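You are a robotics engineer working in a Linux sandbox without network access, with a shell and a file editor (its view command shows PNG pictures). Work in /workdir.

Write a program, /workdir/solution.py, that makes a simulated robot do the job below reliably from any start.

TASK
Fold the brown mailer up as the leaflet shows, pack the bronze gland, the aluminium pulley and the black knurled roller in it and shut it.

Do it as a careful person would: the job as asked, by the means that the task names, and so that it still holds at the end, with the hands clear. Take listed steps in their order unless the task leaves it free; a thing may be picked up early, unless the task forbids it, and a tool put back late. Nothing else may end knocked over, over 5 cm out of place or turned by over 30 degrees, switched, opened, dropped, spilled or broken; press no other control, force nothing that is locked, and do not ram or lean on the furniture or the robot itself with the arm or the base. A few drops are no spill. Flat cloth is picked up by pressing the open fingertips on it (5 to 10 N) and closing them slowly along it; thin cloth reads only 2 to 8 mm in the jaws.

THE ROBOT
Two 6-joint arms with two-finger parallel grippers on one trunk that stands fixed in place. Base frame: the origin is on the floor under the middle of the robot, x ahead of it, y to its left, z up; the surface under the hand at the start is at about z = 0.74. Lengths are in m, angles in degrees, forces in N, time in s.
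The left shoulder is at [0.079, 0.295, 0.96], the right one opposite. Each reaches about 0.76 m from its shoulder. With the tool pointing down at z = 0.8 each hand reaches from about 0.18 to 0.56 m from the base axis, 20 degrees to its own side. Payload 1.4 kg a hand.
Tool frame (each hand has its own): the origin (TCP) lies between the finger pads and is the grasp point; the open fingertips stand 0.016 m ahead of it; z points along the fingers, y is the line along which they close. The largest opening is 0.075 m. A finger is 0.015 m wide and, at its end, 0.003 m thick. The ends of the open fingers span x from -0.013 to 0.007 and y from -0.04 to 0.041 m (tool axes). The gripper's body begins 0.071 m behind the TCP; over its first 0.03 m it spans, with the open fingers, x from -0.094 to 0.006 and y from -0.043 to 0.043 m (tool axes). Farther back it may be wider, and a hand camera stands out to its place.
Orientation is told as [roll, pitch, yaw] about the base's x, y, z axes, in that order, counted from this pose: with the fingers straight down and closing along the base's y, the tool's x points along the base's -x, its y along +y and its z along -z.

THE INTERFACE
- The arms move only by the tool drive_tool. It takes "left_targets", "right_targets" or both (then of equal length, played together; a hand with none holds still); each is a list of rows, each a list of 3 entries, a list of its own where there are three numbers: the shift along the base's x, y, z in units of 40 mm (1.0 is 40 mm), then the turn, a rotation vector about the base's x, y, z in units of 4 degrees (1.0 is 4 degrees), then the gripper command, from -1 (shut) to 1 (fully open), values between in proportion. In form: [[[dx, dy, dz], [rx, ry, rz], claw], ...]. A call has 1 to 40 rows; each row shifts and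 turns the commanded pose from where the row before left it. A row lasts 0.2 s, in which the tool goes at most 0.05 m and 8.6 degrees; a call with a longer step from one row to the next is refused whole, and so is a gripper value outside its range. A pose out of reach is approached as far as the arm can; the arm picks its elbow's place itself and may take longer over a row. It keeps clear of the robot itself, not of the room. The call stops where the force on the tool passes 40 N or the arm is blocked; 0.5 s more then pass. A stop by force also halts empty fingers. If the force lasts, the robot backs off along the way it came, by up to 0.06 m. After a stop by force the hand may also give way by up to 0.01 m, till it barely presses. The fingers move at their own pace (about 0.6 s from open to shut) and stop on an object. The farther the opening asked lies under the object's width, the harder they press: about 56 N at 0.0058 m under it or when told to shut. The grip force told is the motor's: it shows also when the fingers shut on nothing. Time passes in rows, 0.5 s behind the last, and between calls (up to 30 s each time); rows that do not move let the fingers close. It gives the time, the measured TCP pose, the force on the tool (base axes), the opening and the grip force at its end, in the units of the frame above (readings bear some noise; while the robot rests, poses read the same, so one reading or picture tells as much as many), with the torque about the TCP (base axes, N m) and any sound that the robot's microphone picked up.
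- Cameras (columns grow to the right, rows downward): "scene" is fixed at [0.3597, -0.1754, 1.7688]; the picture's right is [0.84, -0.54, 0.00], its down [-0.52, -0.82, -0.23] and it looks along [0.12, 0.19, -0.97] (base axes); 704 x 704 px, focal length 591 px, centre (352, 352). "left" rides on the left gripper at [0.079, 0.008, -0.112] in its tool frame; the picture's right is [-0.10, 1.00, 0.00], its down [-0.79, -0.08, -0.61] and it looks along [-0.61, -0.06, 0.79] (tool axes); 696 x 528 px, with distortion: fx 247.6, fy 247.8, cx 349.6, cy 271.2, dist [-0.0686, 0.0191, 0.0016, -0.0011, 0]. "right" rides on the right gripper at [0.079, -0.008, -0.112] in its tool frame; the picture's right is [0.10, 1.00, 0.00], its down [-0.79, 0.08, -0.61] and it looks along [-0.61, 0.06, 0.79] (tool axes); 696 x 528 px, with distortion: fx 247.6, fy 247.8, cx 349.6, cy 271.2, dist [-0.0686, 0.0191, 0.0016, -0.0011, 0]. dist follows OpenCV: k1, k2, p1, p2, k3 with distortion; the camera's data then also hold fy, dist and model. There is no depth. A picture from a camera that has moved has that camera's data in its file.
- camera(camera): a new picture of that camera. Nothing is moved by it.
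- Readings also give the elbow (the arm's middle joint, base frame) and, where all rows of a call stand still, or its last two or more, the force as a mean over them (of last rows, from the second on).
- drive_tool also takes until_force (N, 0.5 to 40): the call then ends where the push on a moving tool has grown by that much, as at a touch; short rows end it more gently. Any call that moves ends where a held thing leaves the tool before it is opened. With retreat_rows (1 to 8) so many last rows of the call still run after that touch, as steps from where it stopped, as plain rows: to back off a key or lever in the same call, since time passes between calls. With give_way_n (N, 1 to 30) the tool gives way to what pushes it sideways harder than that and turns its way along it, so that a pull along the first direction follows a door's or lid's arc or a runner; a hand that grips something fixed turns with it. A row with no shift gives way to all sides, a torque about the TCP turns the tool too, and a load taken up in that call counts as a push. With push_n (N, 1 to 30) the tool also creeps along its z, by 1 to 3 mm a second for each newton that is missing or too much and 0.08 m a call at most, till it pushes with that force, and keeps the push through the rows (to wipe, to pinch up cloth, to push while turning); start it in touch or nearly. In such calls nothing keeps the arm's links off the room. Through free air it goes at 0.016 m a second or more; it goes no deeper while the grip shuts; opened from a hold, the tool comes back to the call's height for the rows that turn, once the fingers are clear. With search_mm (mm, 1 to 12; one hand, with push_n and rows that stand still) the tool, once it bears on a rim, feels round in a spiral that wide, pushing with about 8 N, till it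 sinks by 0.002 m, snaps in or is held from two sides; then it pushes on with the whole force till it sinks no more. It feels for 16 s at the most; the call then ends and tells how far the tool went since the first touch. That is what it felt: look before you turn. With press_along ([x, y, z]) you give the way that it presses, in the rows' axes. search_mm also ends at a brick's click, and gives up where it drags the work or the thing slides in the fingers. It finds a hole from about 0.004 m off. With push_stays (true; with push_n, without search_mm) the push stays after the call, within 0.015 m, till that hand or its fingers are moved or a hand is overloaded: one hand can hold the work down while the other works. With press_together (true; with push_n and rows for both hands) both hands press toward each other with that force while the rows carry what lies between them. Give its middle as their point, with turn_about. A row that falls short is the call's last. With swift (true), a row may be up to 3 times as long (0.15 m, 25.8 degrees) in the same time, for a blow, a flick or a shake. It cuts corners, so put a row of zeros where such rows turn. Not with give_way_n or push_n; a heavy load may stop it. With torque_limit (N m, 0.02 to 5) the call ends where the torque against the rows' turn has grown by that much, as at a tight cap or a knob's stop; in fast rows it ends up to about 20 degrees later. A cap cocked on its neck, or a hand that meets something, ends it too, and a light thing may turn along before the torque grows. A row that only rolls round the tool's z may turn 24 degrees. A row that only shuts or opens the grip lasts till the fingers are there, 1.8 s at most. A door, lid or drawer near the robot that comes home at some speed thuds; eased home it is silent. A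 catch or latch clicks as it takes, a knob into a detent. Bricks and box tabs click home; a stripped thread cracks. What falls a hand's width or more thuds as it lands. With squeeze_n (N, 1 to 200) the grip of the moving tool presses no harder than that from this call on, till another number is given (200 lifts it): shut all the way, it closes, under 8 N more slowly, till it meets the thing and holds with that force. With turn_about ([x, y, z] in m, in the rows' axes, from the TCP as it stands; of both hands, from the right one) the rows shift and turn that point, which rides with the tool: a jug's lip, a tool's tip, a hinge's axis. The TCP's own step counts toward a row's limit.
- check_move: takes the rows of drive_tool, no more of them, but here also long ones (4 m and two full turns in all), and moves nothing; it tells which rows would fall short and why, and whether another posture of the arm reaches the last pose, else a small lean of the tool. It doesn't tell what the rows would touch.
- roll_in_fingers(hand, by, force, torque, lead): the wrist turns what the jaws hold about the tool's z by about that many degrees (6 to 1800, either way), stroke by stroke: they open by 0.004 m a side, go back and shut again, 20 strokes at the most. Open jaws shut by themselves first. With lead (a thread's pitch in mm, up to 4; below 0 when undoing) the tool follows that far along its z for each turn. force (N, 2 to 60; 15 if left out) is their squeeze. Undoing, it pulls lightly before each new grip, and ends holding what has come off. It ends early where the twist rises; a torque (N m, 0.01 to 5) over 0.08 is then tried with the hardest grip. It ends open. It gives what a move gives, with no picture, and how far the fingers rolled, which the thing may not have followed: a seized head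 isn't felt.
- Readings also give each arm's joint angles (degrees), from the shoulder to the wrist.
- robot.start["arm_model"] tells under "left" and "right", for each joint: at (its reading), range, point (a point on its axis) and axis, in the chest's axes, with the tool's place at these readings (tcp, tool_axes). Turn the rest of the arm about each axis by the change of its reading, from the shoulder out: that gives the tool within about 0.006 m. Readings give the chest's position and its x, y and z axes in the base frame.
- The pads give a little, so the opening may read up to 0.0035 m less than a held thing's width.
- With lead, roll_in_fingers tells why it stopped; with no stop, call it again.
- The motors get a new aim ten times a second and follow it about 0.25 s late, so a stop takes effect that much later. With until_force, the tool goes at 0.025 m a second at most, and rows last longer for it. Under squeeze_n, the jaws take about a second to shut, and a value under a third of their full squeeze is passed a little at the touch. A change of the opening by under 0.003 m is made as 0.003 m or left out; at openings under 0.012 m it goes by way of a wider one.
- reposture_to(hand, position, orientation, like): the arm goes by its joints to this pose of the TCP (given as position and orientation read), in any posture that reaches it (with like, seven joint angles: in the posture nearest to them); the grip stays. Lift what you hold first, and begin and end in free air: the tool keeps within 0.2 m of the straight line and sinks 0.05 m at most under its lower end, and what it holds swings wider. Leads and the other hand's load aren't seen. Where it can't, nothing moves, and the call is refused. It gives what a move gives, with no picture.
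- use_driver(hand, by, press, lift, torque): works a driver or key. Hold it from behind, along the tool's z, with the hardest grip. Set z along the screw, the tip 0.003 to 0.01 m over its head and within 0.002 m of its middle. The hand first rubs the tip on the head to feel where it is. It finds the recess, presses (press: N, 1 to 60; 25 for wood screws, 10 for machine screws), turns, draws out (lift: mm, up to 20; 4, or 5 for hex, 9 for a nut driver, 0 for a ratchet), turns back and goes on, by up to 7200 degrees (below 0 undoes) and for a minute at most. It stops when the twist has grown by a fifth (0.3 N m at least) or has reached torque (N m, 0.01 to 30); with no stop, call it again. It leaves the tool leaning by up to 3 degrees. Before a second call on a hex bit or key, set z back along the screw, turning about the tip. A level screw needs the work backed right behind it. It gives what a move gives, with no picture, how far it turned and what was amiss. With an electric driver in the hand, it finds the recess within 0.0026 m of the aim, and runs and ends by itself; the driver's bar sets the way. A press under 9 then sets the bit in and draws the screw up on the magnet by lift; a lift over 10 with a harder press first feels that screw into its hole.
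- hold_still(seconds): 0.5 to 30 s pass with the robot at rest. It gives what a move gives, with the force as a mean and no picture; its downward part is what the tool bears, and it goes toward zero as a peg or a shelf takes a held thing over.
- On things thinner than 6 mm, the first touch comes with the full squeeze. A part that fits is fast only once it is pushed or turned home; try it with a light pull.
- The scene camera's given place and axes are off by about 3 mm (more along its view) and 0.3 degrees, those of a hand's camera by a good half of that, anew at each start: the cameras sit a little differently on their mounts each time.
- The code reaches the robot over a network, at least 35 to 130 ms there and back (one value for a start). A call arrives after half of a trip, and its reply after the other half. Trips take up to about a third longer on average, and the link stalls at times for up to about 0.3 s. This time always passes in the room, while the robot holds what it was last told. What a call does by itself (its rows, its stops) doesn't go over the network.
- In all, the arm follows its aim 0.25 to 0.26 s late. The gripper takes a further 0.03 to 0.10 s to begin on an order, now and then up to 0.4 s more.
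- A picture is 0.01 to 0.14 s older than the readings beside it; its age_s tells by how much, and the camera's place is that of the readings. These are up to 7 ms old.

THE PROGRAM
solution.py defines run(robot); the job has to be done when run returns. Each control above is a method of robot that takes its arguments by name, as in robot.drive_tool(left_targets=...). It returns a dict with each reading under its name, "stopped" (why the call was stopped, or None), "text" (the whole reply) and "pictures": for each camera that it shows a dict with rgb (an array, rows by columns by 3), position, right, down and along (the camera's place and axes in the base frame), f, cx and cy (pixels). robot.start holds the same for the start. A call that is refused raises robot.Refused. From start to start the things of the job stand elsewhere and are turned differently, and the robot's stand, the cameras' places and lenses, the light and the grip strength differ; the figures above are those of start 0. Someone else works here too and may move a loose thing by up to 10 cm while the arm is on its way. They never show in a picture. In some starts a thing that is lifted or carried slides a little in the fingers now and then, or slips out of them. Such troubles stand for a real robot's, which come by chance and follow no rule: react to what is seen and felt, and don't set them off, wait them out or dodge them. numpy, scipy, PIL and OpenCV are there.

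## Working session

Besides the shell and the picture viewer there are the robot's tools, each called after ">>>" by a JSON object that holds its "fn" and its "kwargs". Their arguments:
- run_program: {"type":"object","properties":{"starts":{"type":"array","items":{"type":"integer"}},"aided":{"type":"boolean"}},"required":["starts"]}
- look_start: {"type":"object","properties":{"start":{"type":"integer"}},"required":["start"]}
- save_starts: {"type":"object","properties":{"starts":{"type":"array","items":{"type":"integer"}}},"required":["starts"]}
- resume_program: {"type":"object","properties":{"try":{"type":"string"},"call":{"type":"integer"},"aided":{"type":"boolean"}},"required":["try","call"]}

Start 0 reads:
time: 0.0
left_position: [0.3291, 0.2171, 0.9835]
left_orientation: [-0.1, 0.1, -0.1]
left_ft_force: [0.5, 0.5, -0.3]
left_moment: [0.03, -0.02, 0.02]
left_opening: 0.075
left_grip_force: 0.1
left_joint angles: [14.8, 11.3, 0.0, 91.3, 77.5, 89.8, 14.7]
left_elbow: [0.1299, 0.2821, 1.219]
right_position: [0.3212, -0.0918, 0.9533]
right_orientation: [0.8, -0.3, 0.1]
right_ft_force: [0.3, 0.1, -0.2]
right_moment: [0.02, 0.03, -0.04]
right_opening: 0.075
right_grip_force: 0.1
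right_joint angles: [34.1, 21.0, 0.0, 85.6, 72.7, 89.5, 34.0]
right_elbow: [0.1552, -0.236, 1.2062]
chest position: [-0.0001, -0.0, 0.96]
chest axes: [[1.0, 0.0, 0.0], [0.0, 1.0, 0.0], [0.0, 0.0, 1.0]]
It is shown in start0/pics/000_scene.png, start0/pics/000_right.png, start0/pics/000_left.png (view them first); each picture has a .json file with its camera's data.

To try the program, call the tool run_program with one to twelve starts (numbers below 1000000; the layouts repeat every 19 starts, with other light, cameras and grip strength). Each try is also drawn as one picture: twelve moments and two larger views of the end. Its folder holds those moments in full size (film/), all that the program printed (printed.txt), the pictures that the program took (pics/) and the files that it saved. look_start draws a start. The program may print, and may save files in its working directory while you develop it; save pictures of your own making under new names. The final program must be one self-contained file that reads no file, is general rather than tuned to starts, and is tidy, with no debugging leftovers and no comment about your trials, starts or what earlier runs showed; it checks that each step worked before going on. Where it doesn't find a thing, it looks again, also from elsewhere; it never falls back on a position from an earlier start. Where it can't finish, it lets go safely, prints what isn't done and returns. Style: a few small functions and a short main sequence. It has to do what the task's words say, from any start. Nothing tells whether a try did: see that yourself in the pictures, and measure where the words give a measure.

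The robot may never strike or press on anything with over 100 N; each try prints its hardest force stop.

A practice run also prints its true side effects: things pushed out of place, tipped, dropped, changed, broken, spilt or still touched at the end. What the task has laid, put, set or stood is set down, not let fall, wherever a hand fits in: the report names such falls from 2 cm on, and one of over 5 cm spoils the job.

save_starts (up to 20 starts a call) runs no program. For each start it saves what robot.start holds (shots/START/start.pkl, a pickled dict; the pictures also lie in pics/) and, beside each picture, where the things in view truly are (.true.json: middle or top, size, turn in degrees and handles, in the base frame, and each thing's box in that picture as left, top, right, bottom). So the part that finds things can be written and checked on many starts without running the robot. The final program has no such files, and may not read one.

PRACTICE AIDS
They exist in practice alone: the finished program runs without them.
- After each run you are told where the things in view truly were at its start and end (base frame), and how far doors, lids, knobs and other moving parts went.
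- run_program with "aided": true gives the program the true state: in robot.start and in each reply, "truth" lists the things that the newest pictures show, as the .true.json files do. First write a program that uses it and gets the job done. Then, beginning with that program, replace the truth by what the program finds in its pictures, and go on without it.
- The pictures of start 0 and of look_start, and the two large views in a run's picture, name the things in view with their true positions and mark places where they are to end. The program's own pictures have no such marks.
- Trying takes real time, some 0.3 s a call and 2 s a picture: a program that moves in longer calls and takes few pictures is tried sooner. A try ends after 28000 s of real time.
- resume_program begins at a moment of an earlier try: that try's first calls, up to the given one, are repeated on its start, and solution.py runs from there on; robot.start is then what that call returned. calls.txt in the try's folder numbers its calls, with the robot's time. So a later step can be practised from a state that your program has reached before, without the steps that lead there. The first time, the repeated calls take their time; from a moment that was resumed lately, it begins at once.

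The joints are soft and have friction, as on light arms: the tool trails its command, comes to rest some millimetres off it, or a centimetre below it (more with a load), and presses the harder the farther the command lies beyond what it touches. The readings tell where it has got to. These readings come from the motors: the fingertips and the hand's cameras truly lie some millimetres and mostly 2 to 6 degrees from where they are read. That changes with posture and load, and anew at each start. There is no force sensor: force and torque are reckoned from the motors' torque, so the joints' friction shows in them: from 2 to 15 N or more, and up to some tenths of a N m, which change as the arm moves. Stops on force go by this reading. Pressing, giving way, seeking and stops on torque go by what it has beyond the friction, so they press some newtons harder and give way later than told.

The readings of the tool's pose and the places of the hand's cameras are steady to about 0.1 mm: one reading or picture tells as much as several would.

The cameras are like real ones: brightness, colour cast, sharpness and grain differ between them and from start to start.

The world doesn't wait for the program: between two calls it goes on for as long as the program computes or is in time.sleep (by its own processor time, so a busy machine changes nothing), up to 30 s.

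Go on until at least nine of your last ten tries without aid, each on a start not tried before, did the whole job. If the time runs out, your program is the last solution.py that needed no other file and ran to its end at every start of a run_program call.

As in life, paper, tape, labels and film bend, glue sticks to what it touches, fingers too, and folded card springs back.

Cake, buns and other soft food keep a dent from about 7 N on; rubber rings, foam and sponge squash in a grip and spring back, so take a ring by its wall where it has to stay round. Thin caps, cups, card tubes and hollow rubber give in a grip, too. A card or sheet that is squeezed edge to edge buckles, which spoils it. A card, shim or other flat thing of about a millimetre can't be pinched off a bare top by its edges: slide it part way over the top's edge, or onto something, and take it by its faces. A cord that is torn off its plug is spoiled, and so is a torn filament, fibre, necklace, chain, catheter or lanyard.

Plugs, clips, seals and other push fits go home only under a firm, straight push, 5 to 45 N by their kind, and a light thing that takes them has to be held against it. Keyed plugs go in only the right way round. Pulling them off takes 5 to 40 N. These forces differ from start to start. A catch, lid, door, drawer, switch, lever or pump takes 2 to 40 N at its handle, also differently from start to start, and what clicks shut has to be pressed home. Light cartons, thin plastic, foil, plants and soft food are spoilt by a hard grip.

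```bash
cd /workdir; ls -laR . | head -50; cat start0/pics/*.json; nproc; free -g; python3 -c "import numpy, scipy, cv2, PIL; print(numpy.__version__, scipy.__version__, cv2.__version__, PIL.__version__)"
```

```text
.:
total 16
drwxr-xr-x  4 agent agent 4096 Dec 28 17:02 .
drwxr-xr-x 22 root  root  4096 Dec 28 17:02 ..
drwxr-xr-x  2 agent agent 4096 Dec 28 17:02 pics
drwxr-xr-x  3 agent agent 4096 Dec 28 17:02 start0

./pics:
total 8
drwxr-xr-x 2 agent agent 4096 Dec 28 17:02 .
drwxr-xr-x 4 agent agent 4096 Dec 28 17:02 ..

./start0:
total 12
drwxr-xr-x 3 agent agent 4096 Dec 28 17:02 .
drwxr-xr-x 4 agent agent 4096 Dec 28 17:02 ..
drwxr-xr-x 2 agent agent 4096 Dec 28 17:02 pics

./start0/pics:
total 1684
drwxr-xr-x 2 agent agent   4096 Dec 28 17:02 .
drwxr-xr-x 3 agent agent   4096 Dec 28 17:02 ..
-rw-r--r-- 1 agent agent    279 Jan  1  1970 000_left.json
-rw-r--r-- 1 agent agent 478729 Jan  1  1970 000_left.png
-rw-r--r-- 1 agent agent    278 Jan  1  1970 000_right.json
-rw-r--r-- 1 agent agent 438889 Jan  1  1970 000_right.png
-rw-r--r-- 1 agent agent    198 Jan  1  1970 000_scene.json
-rw-r--r-- 1 agent agent 781870 Jan  1  1970 000_scene.png
{"position": [0.2504, 0.2251, 1.0953], "right": [0.0976, 0.9952, -0.0009], "down": [0.7882, -0.0767, 0.6106], "along": [0.6076, -0.0603, -0.7919], "f": 247.6, "cx": 349.6, "cy": 271.2, "fy": 247.8, "dist": [-0.0686, 0.0191, 0.0016, -0.0011, 0], "model": "radial", "age_s": 0.046}{"position": [0.2427, -0.1012, 1.0647], "right": [-0.1007, 0.9948, 0.0144], "down": [0.7836, 0.0704, 0.6173], "along": [0.6131, 0.0735, -0.7866], "f": 247.6, "cx": 349.6, "cy": 271.2, "fy": 247.8, "dist": [-0.0686, 0.0191, 0.0016, -0.0011, 0], "model": "radial", "age_s": 0.045}{"position": [0.3597, -0.1754, 1.7688], "right": [0.8448, -0.535, 0.0], "down":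 [-0.5206, -0.8221, -0.2306], "along": [0.1234, 0.1948, -0.9731], "f": 590.9, "cx": 352.0, "cy": 352.0, "age_s": 0.039}2
               total        used        free      shared  buff/cache   available
Mem:               3           0           3           0           0           3
Swap:              0           0           0
2.3.5 1.16.1 4.12.0 12.3.0
```

View /workdir/start0/pics/000_scene.png

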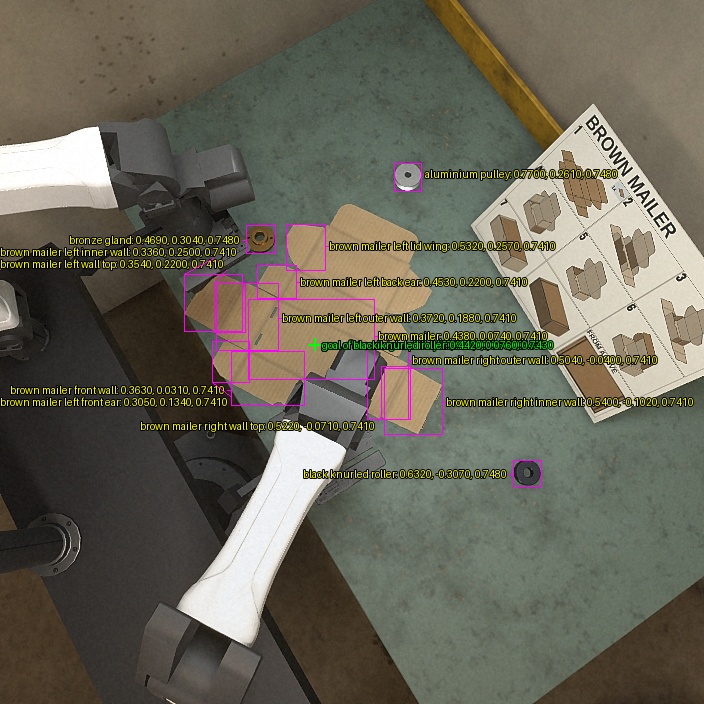

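View /workdir/start0/pics/000_right.png

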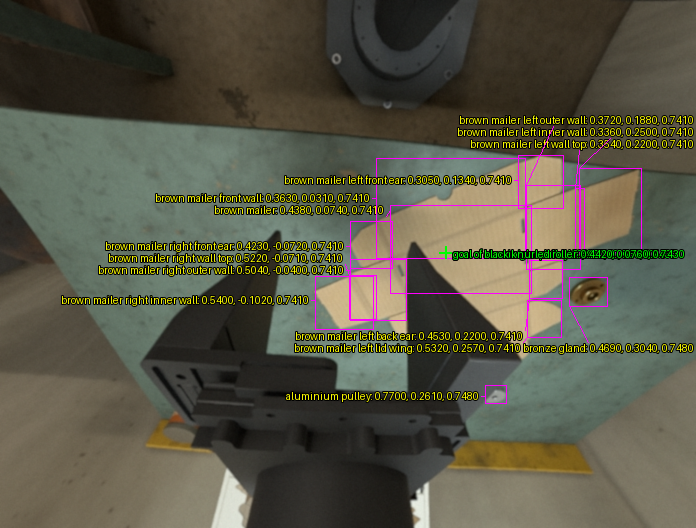

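View /workdir/start0/pics/000_left.png

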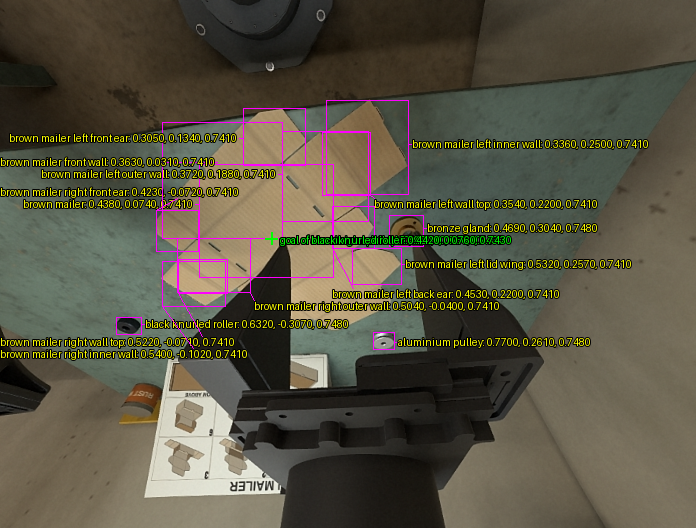

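>>> {"fn": "save_starts", "kwargs": {"starts": [0,1,2,3,4,5,6,7,8,9,10,11,12,13,14,15,16,17,18]}}

```text
shots/0: start.pkl, pics/000_scene.true.json, pics/000_right.true.json, pics/000_left.true.json
shots/1: start.pkl, pics/000_scene.true.json, pics/000_right.true.json, pics/000_left.true.json
shots/2: start.pkl, pics/000_scene.true.json, pics/000_right.true.json, pics/000_left.true.json
shots/3: start.pkl, pics/000_scene.true.json, pics/000_right.true.json, pics/000_left.true.json
shots/4: start.pkl, pics/000_scene.true.json, pics/000_right.true.json, pics/000_left.true.json
shots/5: start.pkl, pics/000_scene.true.json, pics/000_right.true.json, pics/000_left.true.json
shots/6: start.pkl, pics/000_scene.true.json, pics/000_right.true.json, pics/000_left.true.json
shots/7: start.pkl, pics/000_scene.true.json, pics/000_right.true.json, pics/000_left.true.json
shots/8: start.pkl, pics/000_scene.true.json, pics/000_right.true.json, pics/000_left.true.json
shots/9: start.pkl, pics/000_scene.true.json, pics/000_right.true.json, pics/000_left.true.json
shots/10: start.pkl, pics/000_scene.true.json, pics/000_right.true.json, pics/000_left.true.json
shots/11: start.pkl, pics/000_scene.true.json, pics/000_right.true.json, pics/000_left.true.json
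shots/12: start.pkl, pics/000_scene.true.json, pics/000_right.true.json, pics/000_left.true.json
shots/13: start.pkl, pics/000_scene.true.json, pics/000_right.true.json, pics/000_left.true.json
shots/14: start.pkl, pics/000_scene.true.json, pics/000_right.true.json, pics/000_left.true.json
shots/15: start.pkl, pics/000_scene.true.json, pics/000_right.true.json, pics/000_left.true.json
shots/16: start.pkl, pics/000_scene.true.json, pics/000_right.true.json, pics/000_left.true.json
shots/17: start.pkl, pics/000_scene.true.json, pics/000_right.true.json, pics/000_left.true.json
shots/18: start.pkl, pics/000_scene.true.json, pics/000_right.true.json, pics/000_left.true.json
```

```bash
cd /workdir; ls -R shots/0; cat shots/0/pics/000_scene.true.json; python3 -c "
import pickle
s=pickle.load(open('shots/0/start.pkl','rb'))
for k,v in s.items():
    if k!='pictures': print(k, v)
for k,v in s['pictures'].items(): print(k,{a:b for a,b in v.items() if a!='rgb'})
"
```

```text
shots/0:
pics
start.pkl

shots/0/pics:
000_left.json
000_left.png
000_left.true.json
000_right.json
000_right.png
000_right.true.json
000_scene.json
000_scene.png
000_scene.true.json
{"time_s": 0.0, "things": [{"name": "brown mailer", "centre": [0.438, 0.074, 0.741], "size": [0.196, 0.108, 0.003], "yaw": -60.0, "tilt": 0, "foot_top_z": [0.74, 0.743], "box": [248, 299, 374, 379]}, {"name": "bronze gland", "centre": [0.469, 0.304, 0.748], "size": [0.054, 0.054, 0.017], "yaw": 146.0, "tilt": 0, "foot_top_z": [0.74, 0.757], "box": [246, 225, 275, 253]}, {"name": "brown mailer inside", "top": [0.442, 0.076, 0.743], "size": [0.152, 0.081], "yaw": -60.0}, {"name": "aluminium pulley", "centre": [0.77, 0.261, 0.748], "size": [0.05, 0.05, 0.017], "yaw": 176.0, "tilt": 0, "foot_top_z": [0.74, 0.757], "box": [394, 163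, 421, 191]}, {"name": "black knurled roller", "centre": [0.632, -0.307, 0.748], "size": [0.042, 0.042, 0.017], "yaw": 83.0, "tilt": 0, "foot_top_z": [0.74, 0.757], "box": [513, 460, 541, 486]}, {"name": "brown mailer right front ear", "centre": [0.423, -0.072, 0.741], "handles": [[0.436, -0.085, 0.741]], "moves": "turns", "axis": [-0.87, -0.5, 0.0], "pivot": [0.409, -0.052, 0.741], "now": -0.0, "shut_open": [90.0, 0.0]}, {"name": "brown mailer left wall top", "centre": [0.354, 0.22, 0.741], "moves": "turns", "axis": [0.87, 0.5, 0.0], "pivot": [0.356, 0.216, 0.741], "now": 0.0, "shut_open": [90.0, 0.0], "box": [214, 283, 245, 332]}, {"name": "brown mailer left inner wall", "centre": [0.336, 0.25, 0.741], "handles": [[0.324, 0.272, 0.741]], "moves": "turns", "axis": [0.87, 0.5, 0.0], "pivot": [0.353, 0.222, 0.741], "now": 0.0, "shut_open": [90.0, 0.0], "box": [184, 274, 242, 331]}, {"name": "brown mailer left outer wall", "centre": [0.372, 0.188, 0.741], "moves": "turns", "axis": [0.87, 0.5, 0.0], "pivot": [0.389, 0.159, 0.741], "now": -0.0, "shut_open": [90.0, 0.0], "box": [216, 283, 278, 350]}, {"name": "brown mailer front wall", "centre": [0.363, 0.031, 0.741], "moves": "turns", "axis": [-0.5, 0.87, 0.0], "pivot": [0.391, 0.047, 0.741], "now": 0.0, "shut_open": [90.0, 0.0], "box": [231, 351, 304, 405]}, {"name": "brown mailer left front ear", "centre": [0.305, 0.134, 0.741], "handles": [[0.299, 0.152, 0.741]], "moves": "turns", "axis": [0.87, 0.5, 0.0], "pivot": [0.315, 0.112, 0.741], "now": -0.0, "shut_open": [90.0, 0.0], "box": [212, 341, 249, 382]}, {"name": "brown mailer left back ear", "centre": [0.453, 0.22, 0.741], "handles": [[0.441, 0.233, 0.741]], "moves": "turns", "axis": [0.87, 0.5, 0.0], "pivot": [0.467, 0.2, 0.741], "now": 0.0, "shut_open": [90.0, 0.0], "box":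 [257, 265, 296, 298]}, {"name": "brown mailer right outer wall", "centre": [0.504, -0.04, 0.741], "moves": "turns", "axis": [-0.87, -0.5, 0.0], "pivot": [0.487, -0.011, 0.741], "now": -0.0, "shut_open": [90.0, 0.0], "box": [367, 348, 408, 419]}, {"name": "brown mailer right wall top", "centre": [0.522, -0.071, 0.741], "moves": "turns", "axis": [-0.87, -0.5, 0.0], "pivot": [0.52, -0.068, 0.741], "now": 0.0, "shut_open": [90.0, 0.0], "box": [381, 366, 410, 419]}, {"name": "brown mailer right inner wall", "centre": [0.54, -0.102, 0.741], "handles": [[0.552, -0.124, 0.741]], "moves": "turns", "axis": [-0.87, -0.5, 0.0], "pivot": [0.524, -0.074, 0.741], "now": 0.0, "shut_open": [90.0, 0.0], "box": [384, 368, 442, 434]}, {"name": "brown mailer left lid wing", "centre": [0.532, 0.257, 0.741], "handles": [[0.528, 0.283, 0.741]], "moves": "turns", "axis": [0.87, 0.5, 0.0], "pivot": [0.543, 0.235, 0.741], "now": 0.0, "shut_open": [90.0, 0.0], "box": [286, 224, 325, 270]}]}stopped None
text time: 0.0
left_position: [0.3291, 0.2171, 0.9835]
left_orientation: [-0.1, 0.1, -0.1]
left_ft_force: [0.5, 0.5, -0.3]
left_moment: [0.03, -0.02, 0.02]
left_opening: 0.075
left_grip_force: 0.1
left_joint angles: [14.8, 11.3, 0.0, 91.3, 77.5, 89.8, 14.7]
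left_elbow: [0.1299, 0.2821, 1.219]
right_position: [0.3212, -0.0918, 0.9533]
right_orientation: [0.8, -0.3, 0.1]
right_ft_force: [0.3, 0.1, -0.2]
right_moment: [0.02, 0.03, -0.04]
right_opening: 0.075
right_grip_force: 0.1
right_joint angles: [34.1, 21.0, 0.0, 85.6, 72.7, 89.5, 34.0]
right_elbow: [0.1552, -0.236, 1.2062]
chest position: [-0.0001, -0.0, 0.96]
chest axes: [[1.0, 0.0, 0.0], [0.0, 1.0, 0.0], [0.0, 0.0, 1.0]]
time 0.0
left_position [0.3291, 0.2171, 0.9835]
left_orientation [-0.1, 0.1, -0.1]
left_ft_force [0.5, 0.5, -0.3]
left_moment [0.03, -0.02, 0.02]
left_opening 0.075
left_grip_force 0.1
left_joint angles [14.8, 11.3, 0.0, 91.3, 77.5, 89.8, 14.7]
left_elbow [0.1299, 0.2821, 1.219]
right_position [0.3212, -0.0918, 0.9533]
right_orientation [0.8, -0.3, 0.1]
right_ft_force [0.3, 0.1, -0.2]
right_moment [0.02, 0.03, -0.04]
right_opening 0.075
right_grip_force 0.1
right_joint angles [34.1, 21.0, 0.0, 85.6, 72.7, 89.5, 34.0]
right_elbow [0.1552, -0.236, 1.2062]
chest position [-0.0001, -0.0, 0.96]
chest axes [[1.0, 0.0, 0.0], [0.0, 1.0, 0.0], [0.0, 0.0, 1.0]]
arm_model {'left': {'at': [14.77, 11.34, 0.0, 91.27, 77.46, 89.85, 14.71], 'range': [[-148.0, 173.0], [-88.0, 118.0], [0.0, 0.0], [2.0, 175.0], [-88.0, 88.0], [2.0, 178.0], [-118.0, 118.0]], 'point': [[0.06, 0.3, -0.0409], [0.0793, 0.2949, 0.0], [0.0793, 0.2949, 0.0], [0.1295, 0.2816, 0.2588], [0.3734, 0.2174, 0.2639], [0.4115, 0.2073, 0.1899], [0.3732, 0.2173, 0.1546]], 'axis': [[0.0, 0.0, -1.0], [0.2549, 0.967, 0.0], [0.0, 0.0, 0.0], [0.2549, 0.967, 0.0], [0.2549, 0.967, 0.0], [0.967, -0.2549, -0.0012], [0.0018, 0.0023, 1.0]], 'slides': [False, False, False, False, False, False, False], 'tcp': [0.329, 0.2171, 0.0237], 'tool_axes': [[-1.0, 0.001, 0.0018], [0.001, 1.0, -0.0023], [-0.0018, -0.0023, -1.0]]},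 'right': {'at': [34.11, 21.02, 0.0, 85.58, 72.7, 89.54, 33.98], 'range': [[-148.0, 173.0], [-88.0, 118.0], [0.0, 0.0], [2.0, 175.0], [-88.0, 88.0], [2.0, 178.0], [-118.0, 118.0]], 'point': [[0.06, -0.3, -0.0409], [0.0765, -0.2888, 0.0], [0.0765, -0.2888, 0.0], [0.1549, -0.2357, 0.2464], [0.3635, -0.0944, 0.2339], [0.397, -0.0717, 0.1604], [0.3645, -0.0934, 0.1246]], 'axis': [[0.0, 0.0, 1.0], [-0.5608, 0.8279, 0.0], [0.0, 0.0, 0.0], [-0.5608, 0.8279, 0.0], [-0.5608, 0.8279, 0.0], [-0.8279, -0.5608, -0.0121], [0.0056, 0.0134, -0.9999]], 'slides': [False, False, False, False, False, False, False], 'tcp': [0.3212, -0.0918, -0.0066], 'tool_axes': [[-1.0, -0.0024, -0.0056], [-0.0024, 0.9999, 0.0134], [0.0056, 0.0134, -0.9999]]}}
scene {'position': array([ 0.3597, -0.1754,  1.7688]), 'right': array([ 0.8448, -0.535 ,  0.    ]), 'down': array([-0.5206, -0.8221, -0.2306]), 'along': array([ 0.1234,  0.1948, -0.9731]), 'f': 590.9, 'cx': 352.0, 'cy': 352.0, 'age_s': 0.039}
right {'position': array([ 0.2427, -0.1012,  1.0647]), 'right': array([-0.1007,  0.9948,  0.0144]), 'down': array([0.7836, 0.0704, 0.6173]), 'along': array([ 0.6131,  0.0735, -0.7866]), 'f': 247.6, 'cx': 349.6, 'cy': 271.2, 'fy': 247.8, 'dist': array([-0.0686,  0.0191,  0.0016, -0.0011,  0.    ]), 'model': 'radial', 'age_s': 0.045}
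left {'position': array([0.2504, 0.2251, 1.0953]), 'right': array([ 9.760e-02,  9.952e-01, -9.000e-04]), 'down': array([ 0.7882, -0.0767,  0.6106]), 'along': array([ 0.6076, -0.0603, -0.7919]), 'f': 247.6, 'cx': 349.6, 'cy': 271.2, 'fy': 247.8, 'dist': array([-0.0686,  0.0191,  0.0016, -0.0011,  0.    ]), 'model': 'radial', 'age_s': 0.046}
```

View /workdir/shots/0/pics/000_scene.png

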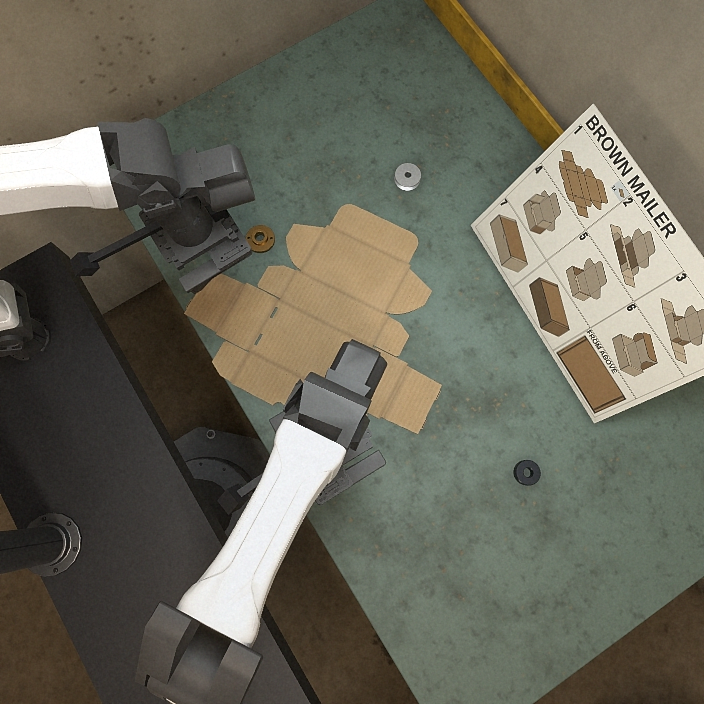

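```bash
cd /workdir; mkdir -p v; python3 -c "
from PIL import Image
for n,rng in enumerate([range(1,7),range(7,13),range(13,19)]):
    W=Image.new('RGB',(3*640,2*640))
    for i,s in enumerate(rng):
        im=Image.open(f'shots/{s}/pics/000_scene.png').resize((640,640))
        W.paste(im,((i%3)*640,(i//3)*640))
    W.save(f'v/m{n}.png')
im=Image.open('shots/0/pics/000_scene.png').crop((460,90,704,430)).resize((244*4,340*4),Image.LANCZOS).rotate(55,expand=True)
im.save('v/leaf.png')
import json
for s in range(19):
    T={}
    for c in ['scene','left','right']:
        for t in json.load(open(f'shots/{s}/pics/000_{c}.true.json'))['things']: T[t['name']]=t
    print(s,[(n[:12],t.get('centre',t.get('top')),t['size'],t['yaw']) for n,t in T.items() if 'size' in t])
"
```

```text
0 [('brown mailer', [0.438, 0.074, 0.741], [0.196, 0.108, 0.003], -60.0), ('bronze gland', [0.469, 0.304, 0.748], [0.054, 0.054, 0.017], 146.0), ('brown mailer', [0.442, 0.076, 0.743], [0.152, 0.081], -60.0), ('aluminium pu', [0.77, 0.261, 0.748], [0.05, 0.05, 0.017], 176.0), ('black knurle', [0.632, -0.307, 0.748], [0.042, 0.042, 0.017], 83.0)]
1 [('brown mailer', [0.4, -0.045, 0.741], [0.196, 0.108, 0.003], -100.0), ('bronze gland', [0.366, 0.366, 0.748], [0.054, 0.054, 0.017], -113.0), ('brown mailer', [0.404, -0.046, 0.743], [0.152, 0.081], -100.0), ('aluminium pu', [0.541, 0.176, 0.748], [0.05, 0.05, 0.017], -103.0), ('black knurle', [0.541, -0.247, 0.748], [0.042, 0.042, 0.017], -36.0)]
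2 [('brown mailer', [0.456, 0.145, 0.741], [0.196, 0.108, 0.003], -171.0), ('bronze gland', [0.443, 0.372, 0.748], [0.054, 0.054, 0.017], 109.0), ('brown mailer', [0.456, 0.141, 0.743], [0.152, 0.081], -171.0), ('aluminium pu', [0.562, 0.32, 0.748], [0.05, 0.05, 0.017], 95.0), ('black knurle', [0.416, -0.26, 0.748], [0.042, 0.042, 0.017], 106.0)]
3 [('brown mailer', [0.432, -0.168, 0.741], [0.196, 0.108, 0.003], -40.0), ('bronze gland', [0.375, 0.171, 0.748], [0.054, 0.054, 0.017], -133.0), ('brown mailer', [0.435, -0.165, 0.743], [0.152, 0.081], -40.0), ('aluminium pu', [0.547, 0.244, 0.748], [0.05, 0.05, 0.017], 97.0), ('black knurle', [0.476, -0.385, 0.748], [0.042, 0.042, 0.017], 9.0)]
4 [('brown mailer', [0.5, -0.004, 0.741], [0.196, 0.108, 0.003], 35.0), ('bronze gland', [0.38, 0.416, 0.748], [0.054, 0.054, 0.017], 142.0), ('brown mailer', [0.497, 0.0, 0.743], [0.152, 0.081], 35.0), ('aluminium pu', [0.486, 0.318, 0.748], [0.05, 0.05, 0.017], -1.0), ('black knurle', [0.382, -0.178, 0.748], [0.042, 0.042, 0.017], -124.0)]
5 [('brown mailer', [0.394, 0.085, 0.741], [0.196, 0.108, 0.003], -47.0), ('bronze gland', [0.487, 0.342, 0.748], [0.054, 0.054, 0.017], -77.0), ('brown mailer', [0.397, 0.087, 0.743], [0.152, 0.081], -47.0), ('aluminium pu', [0.339, 0.38, 0.748], [0.05, 0.05, 0.017], 89.0), ('black knurle', [0.581, -0.125, 0.748], [0.042, 0.042, 0.017], 164.0)]
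6 [('brown mailer', [0.525, 0.049, 0.741], [0.196, 0.108, 0.003], 106.0), ('bronze gland', [0.621, 0.323, 0.748], [0.054, 0.054, 0.017], -28.0), ('brown mailer', [0.521, 0.048, 0.743], [0.152, 0.081], 106.0), ('aluminium pu', [0.325, 0.308, 0.748], [0.05, 0.05, 0.017], -28.0), ('black knurle', [0.372, -0.167, 0.748], [0.042, 0.042, 0.017], 91.0)]
7 [('brown mailer', [0.269, -0.01, 0.741], [0.196, 0.108, 0.003], -84.0), ('bronze gland', [0.514, 0.248, 0.748], [0.054, 0.054, 0.017], -40.0), ('brown mailer', [0.273, -0.01, 0.743], [0.152, 0.081], -84.0), ('aluminium pu', [0.586, 0.149, 0.748], [0.05, 0.05, 0.017], -85.0), ('black knurle', [0.381, -0.418, 0.748], [0.042, 0.042, 0.017], -176.0)]
8 [('brown mailer', [0.358, -0.08, 0.741], [0.196, 0.108, 0.003], -30.0), ('bronze gland', [0.319, 0.351, 0.748], [0.054, 0.054, 0.017], -176.0), ('brown mailer', [0.36, -0.076, 0.743], [0.152, 0.081], -30.0), ('aluminium pu', [0.505, 0.363, 0.748], [0.05, 0.05, 0.017], -73.0), ('black knurle', [0.428, -0.306, 0.748], [0.042, 0.042, 0.017], 133.0)]
9 [('brown mailer', [0.425, -0.101, 0.741], [0.196, 0.108, 0.003], -96.0), ('bronze gland', [0.473, 0.302, 0.748], [0.054, 0.054, 0.017], -169.0), ('brown mailer', [0.429, -0.102, 0.743], [0.152, 0.081], -96.0), ('aluminium pu', [0.536, 0.18, 0.748], [0.05, 0.05, 0.017], 22.0), ('black knurle', [0.561, -0.396, 0.748], [0.042, 0.042, 0.017], 10.0)]
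10 [('brown mailer', [0.371, 0.037, 0.741], [0.196, 0.108, 0.003], -101.0), ('bronze gland', [0.336, 0.265, 0.748], [0.054, 0.054, 0.017], -47.0), ('brown mailer', [0.375, 0.036, 0.743], [0.152, 0.081], -101.0), ('aluminium pu', [0.535, 0.243, 0.748], [0.05, 0.05, 0.017], -148.0), ('black knurle', [0.556, -0.235, 0.748], [0.042, 0.042, 0.017], 101.0)]
11 [('brown mailer', [0.399, 0.038, 0.741], [0.196, 0.108, 0.003], -85.0), ('bronze gland', [0.603, 0.24, 0.748], [0.054, 0.054, 0.017], -127.0), ('brown mailer', [0.403, 0.038, 0.743], [0.152, 0.081], -85.0), ('aluminium pu', [0.517, 0.208, 0.748], [0.05, 0.05, 0.017], -17.0), ('black knurle', [0.636, -0.25, 0.748], [0.042, 0.042, 0.017], -118.0)]
12 [('brown mailer', [0.475, 0.012, 0.741], [0.196, 0.108, 0.003], 62.0), ('bronze gland', [0.477, 0.348, 0.748], [0.054, 0.054, 0.017], 8.0), ('brown mailer', [0.471, 0.014, 0.743], [0.152, 0.081], 62.0), ('aluminium pu', [0.478, 0.262, 0.748], [0.05, 0.05, 0.017], 91.0), ('black knurle', [0.645, -0.257, 0.748], [0.042, 0.042, 0.017], -88.0)]
13 [('brown mailer', [0.302, 0.059, 0.741], [0.196, 0.108, 0.003], -103.0), ('bronze gland', [0.531, 0.331, 0.748], [0.054, 0.054, 0.017], 159.0), ('brown mailer', [0.306, 0.058, 0.743], [0.152, 0.081], -103.0), ('aluminium pu', [0.428, 0.36, 0.748], [0.05, 0.05, 0.017], 155.0), ('black knurle', [0.456, -0.191, 0.748], [0.042, 0.042, 0.017], -172.0)]
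14 [('brown mailer', [0.471, -0.088, 0.741], [0.196, 0.108, 0.003], -27.0), ('bronze gland', [0.36, 0.215, 0.748], [0.054, 0.054, 0.017], -3.0), ('brown mailer', [0.473, -0.085, 0.743], [0.152, 0.081], -27.0), ('aluminium pu', [0.474, 0.243, 0.748], [0.05, 0.05, 0.017], 28.0), ('black knurle', [0.498, -0.361, 0.748], [0.042, 0.042, 0.017], -62.0)]
15 [('brown mailer', [0.548, 0.084, 0.741], [0.196, 0.108, 0.003], 131.0), ('bronze gland', [0.366, 0.162, 0.748], [0.054, 0.054, 0.017], 56.0), ('brown mailer', [0.545, 0.082, 0.743], [0.152, 0.081], 131.0), ('aluminium pu', [0.528, 0.38, 0.748], [0.05, 0.05, 0.017], 117.0), ('black knurle', [0.431, -0.221, 0.748], [0.042, 0.042, 0.017], 32.0)]
16 [('brown mailer', [0.313, 0.054, 0.741], [0.196, 0.108, 0.003], -97.0), ('bronze gland', [0.54, 0.201, 0.748], [0.054, 0.054, 0.017], 119.0), ('brown mailer', [0.317, 0.054, 0.743], [0.152, 0.081], -97.0), ('aluminium pu', [0.314, 0.379, 0.748], [0.05, 0.05, 0.017], 23.0), ('black knurle', [0.449, -0.222, 0.748], [0.042, 0.042, 0.017], 167.0)]
17 [('brown mailer', [0.396, 0.111, 0.741], [0.196, 0.108, 0.003], -131.0), ('bronze gland', [0.441, 0.463, 0.748], [0.054, 0.054, 0.017], 0.0), ('brown mailer', [0.399, 0.109, 0.743], [0.152, 0.081], -131.0), ('aluminium pu', [0.311, 0.43, 0.748], [0.05, 0.05, 0.017], -69.0), ('black knurle', [0.507, -0.155, 0.748], [0.042, 0.042, 0.017], -138.0)]
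18 [('brown mailer', [0.282, 0.126, 0.741], [0.196, 0.108, 0.003], -102.0), ('bronze gland', [0.497, 0.301, 0.748], [0.054, 0.054, 0.017], -161.0), ('brown mailer', [0.286, 0.125, 0.743], [0.152, 0.081], -102.0), ('aluminium pu', [0.447, 0.465, 0.748], [0.05, 0.05, 0.017], -178.0), ('black knurle', [0.455, -0.144, 0.748], [0.042, 0.042, 0.017], -60.0)]
```

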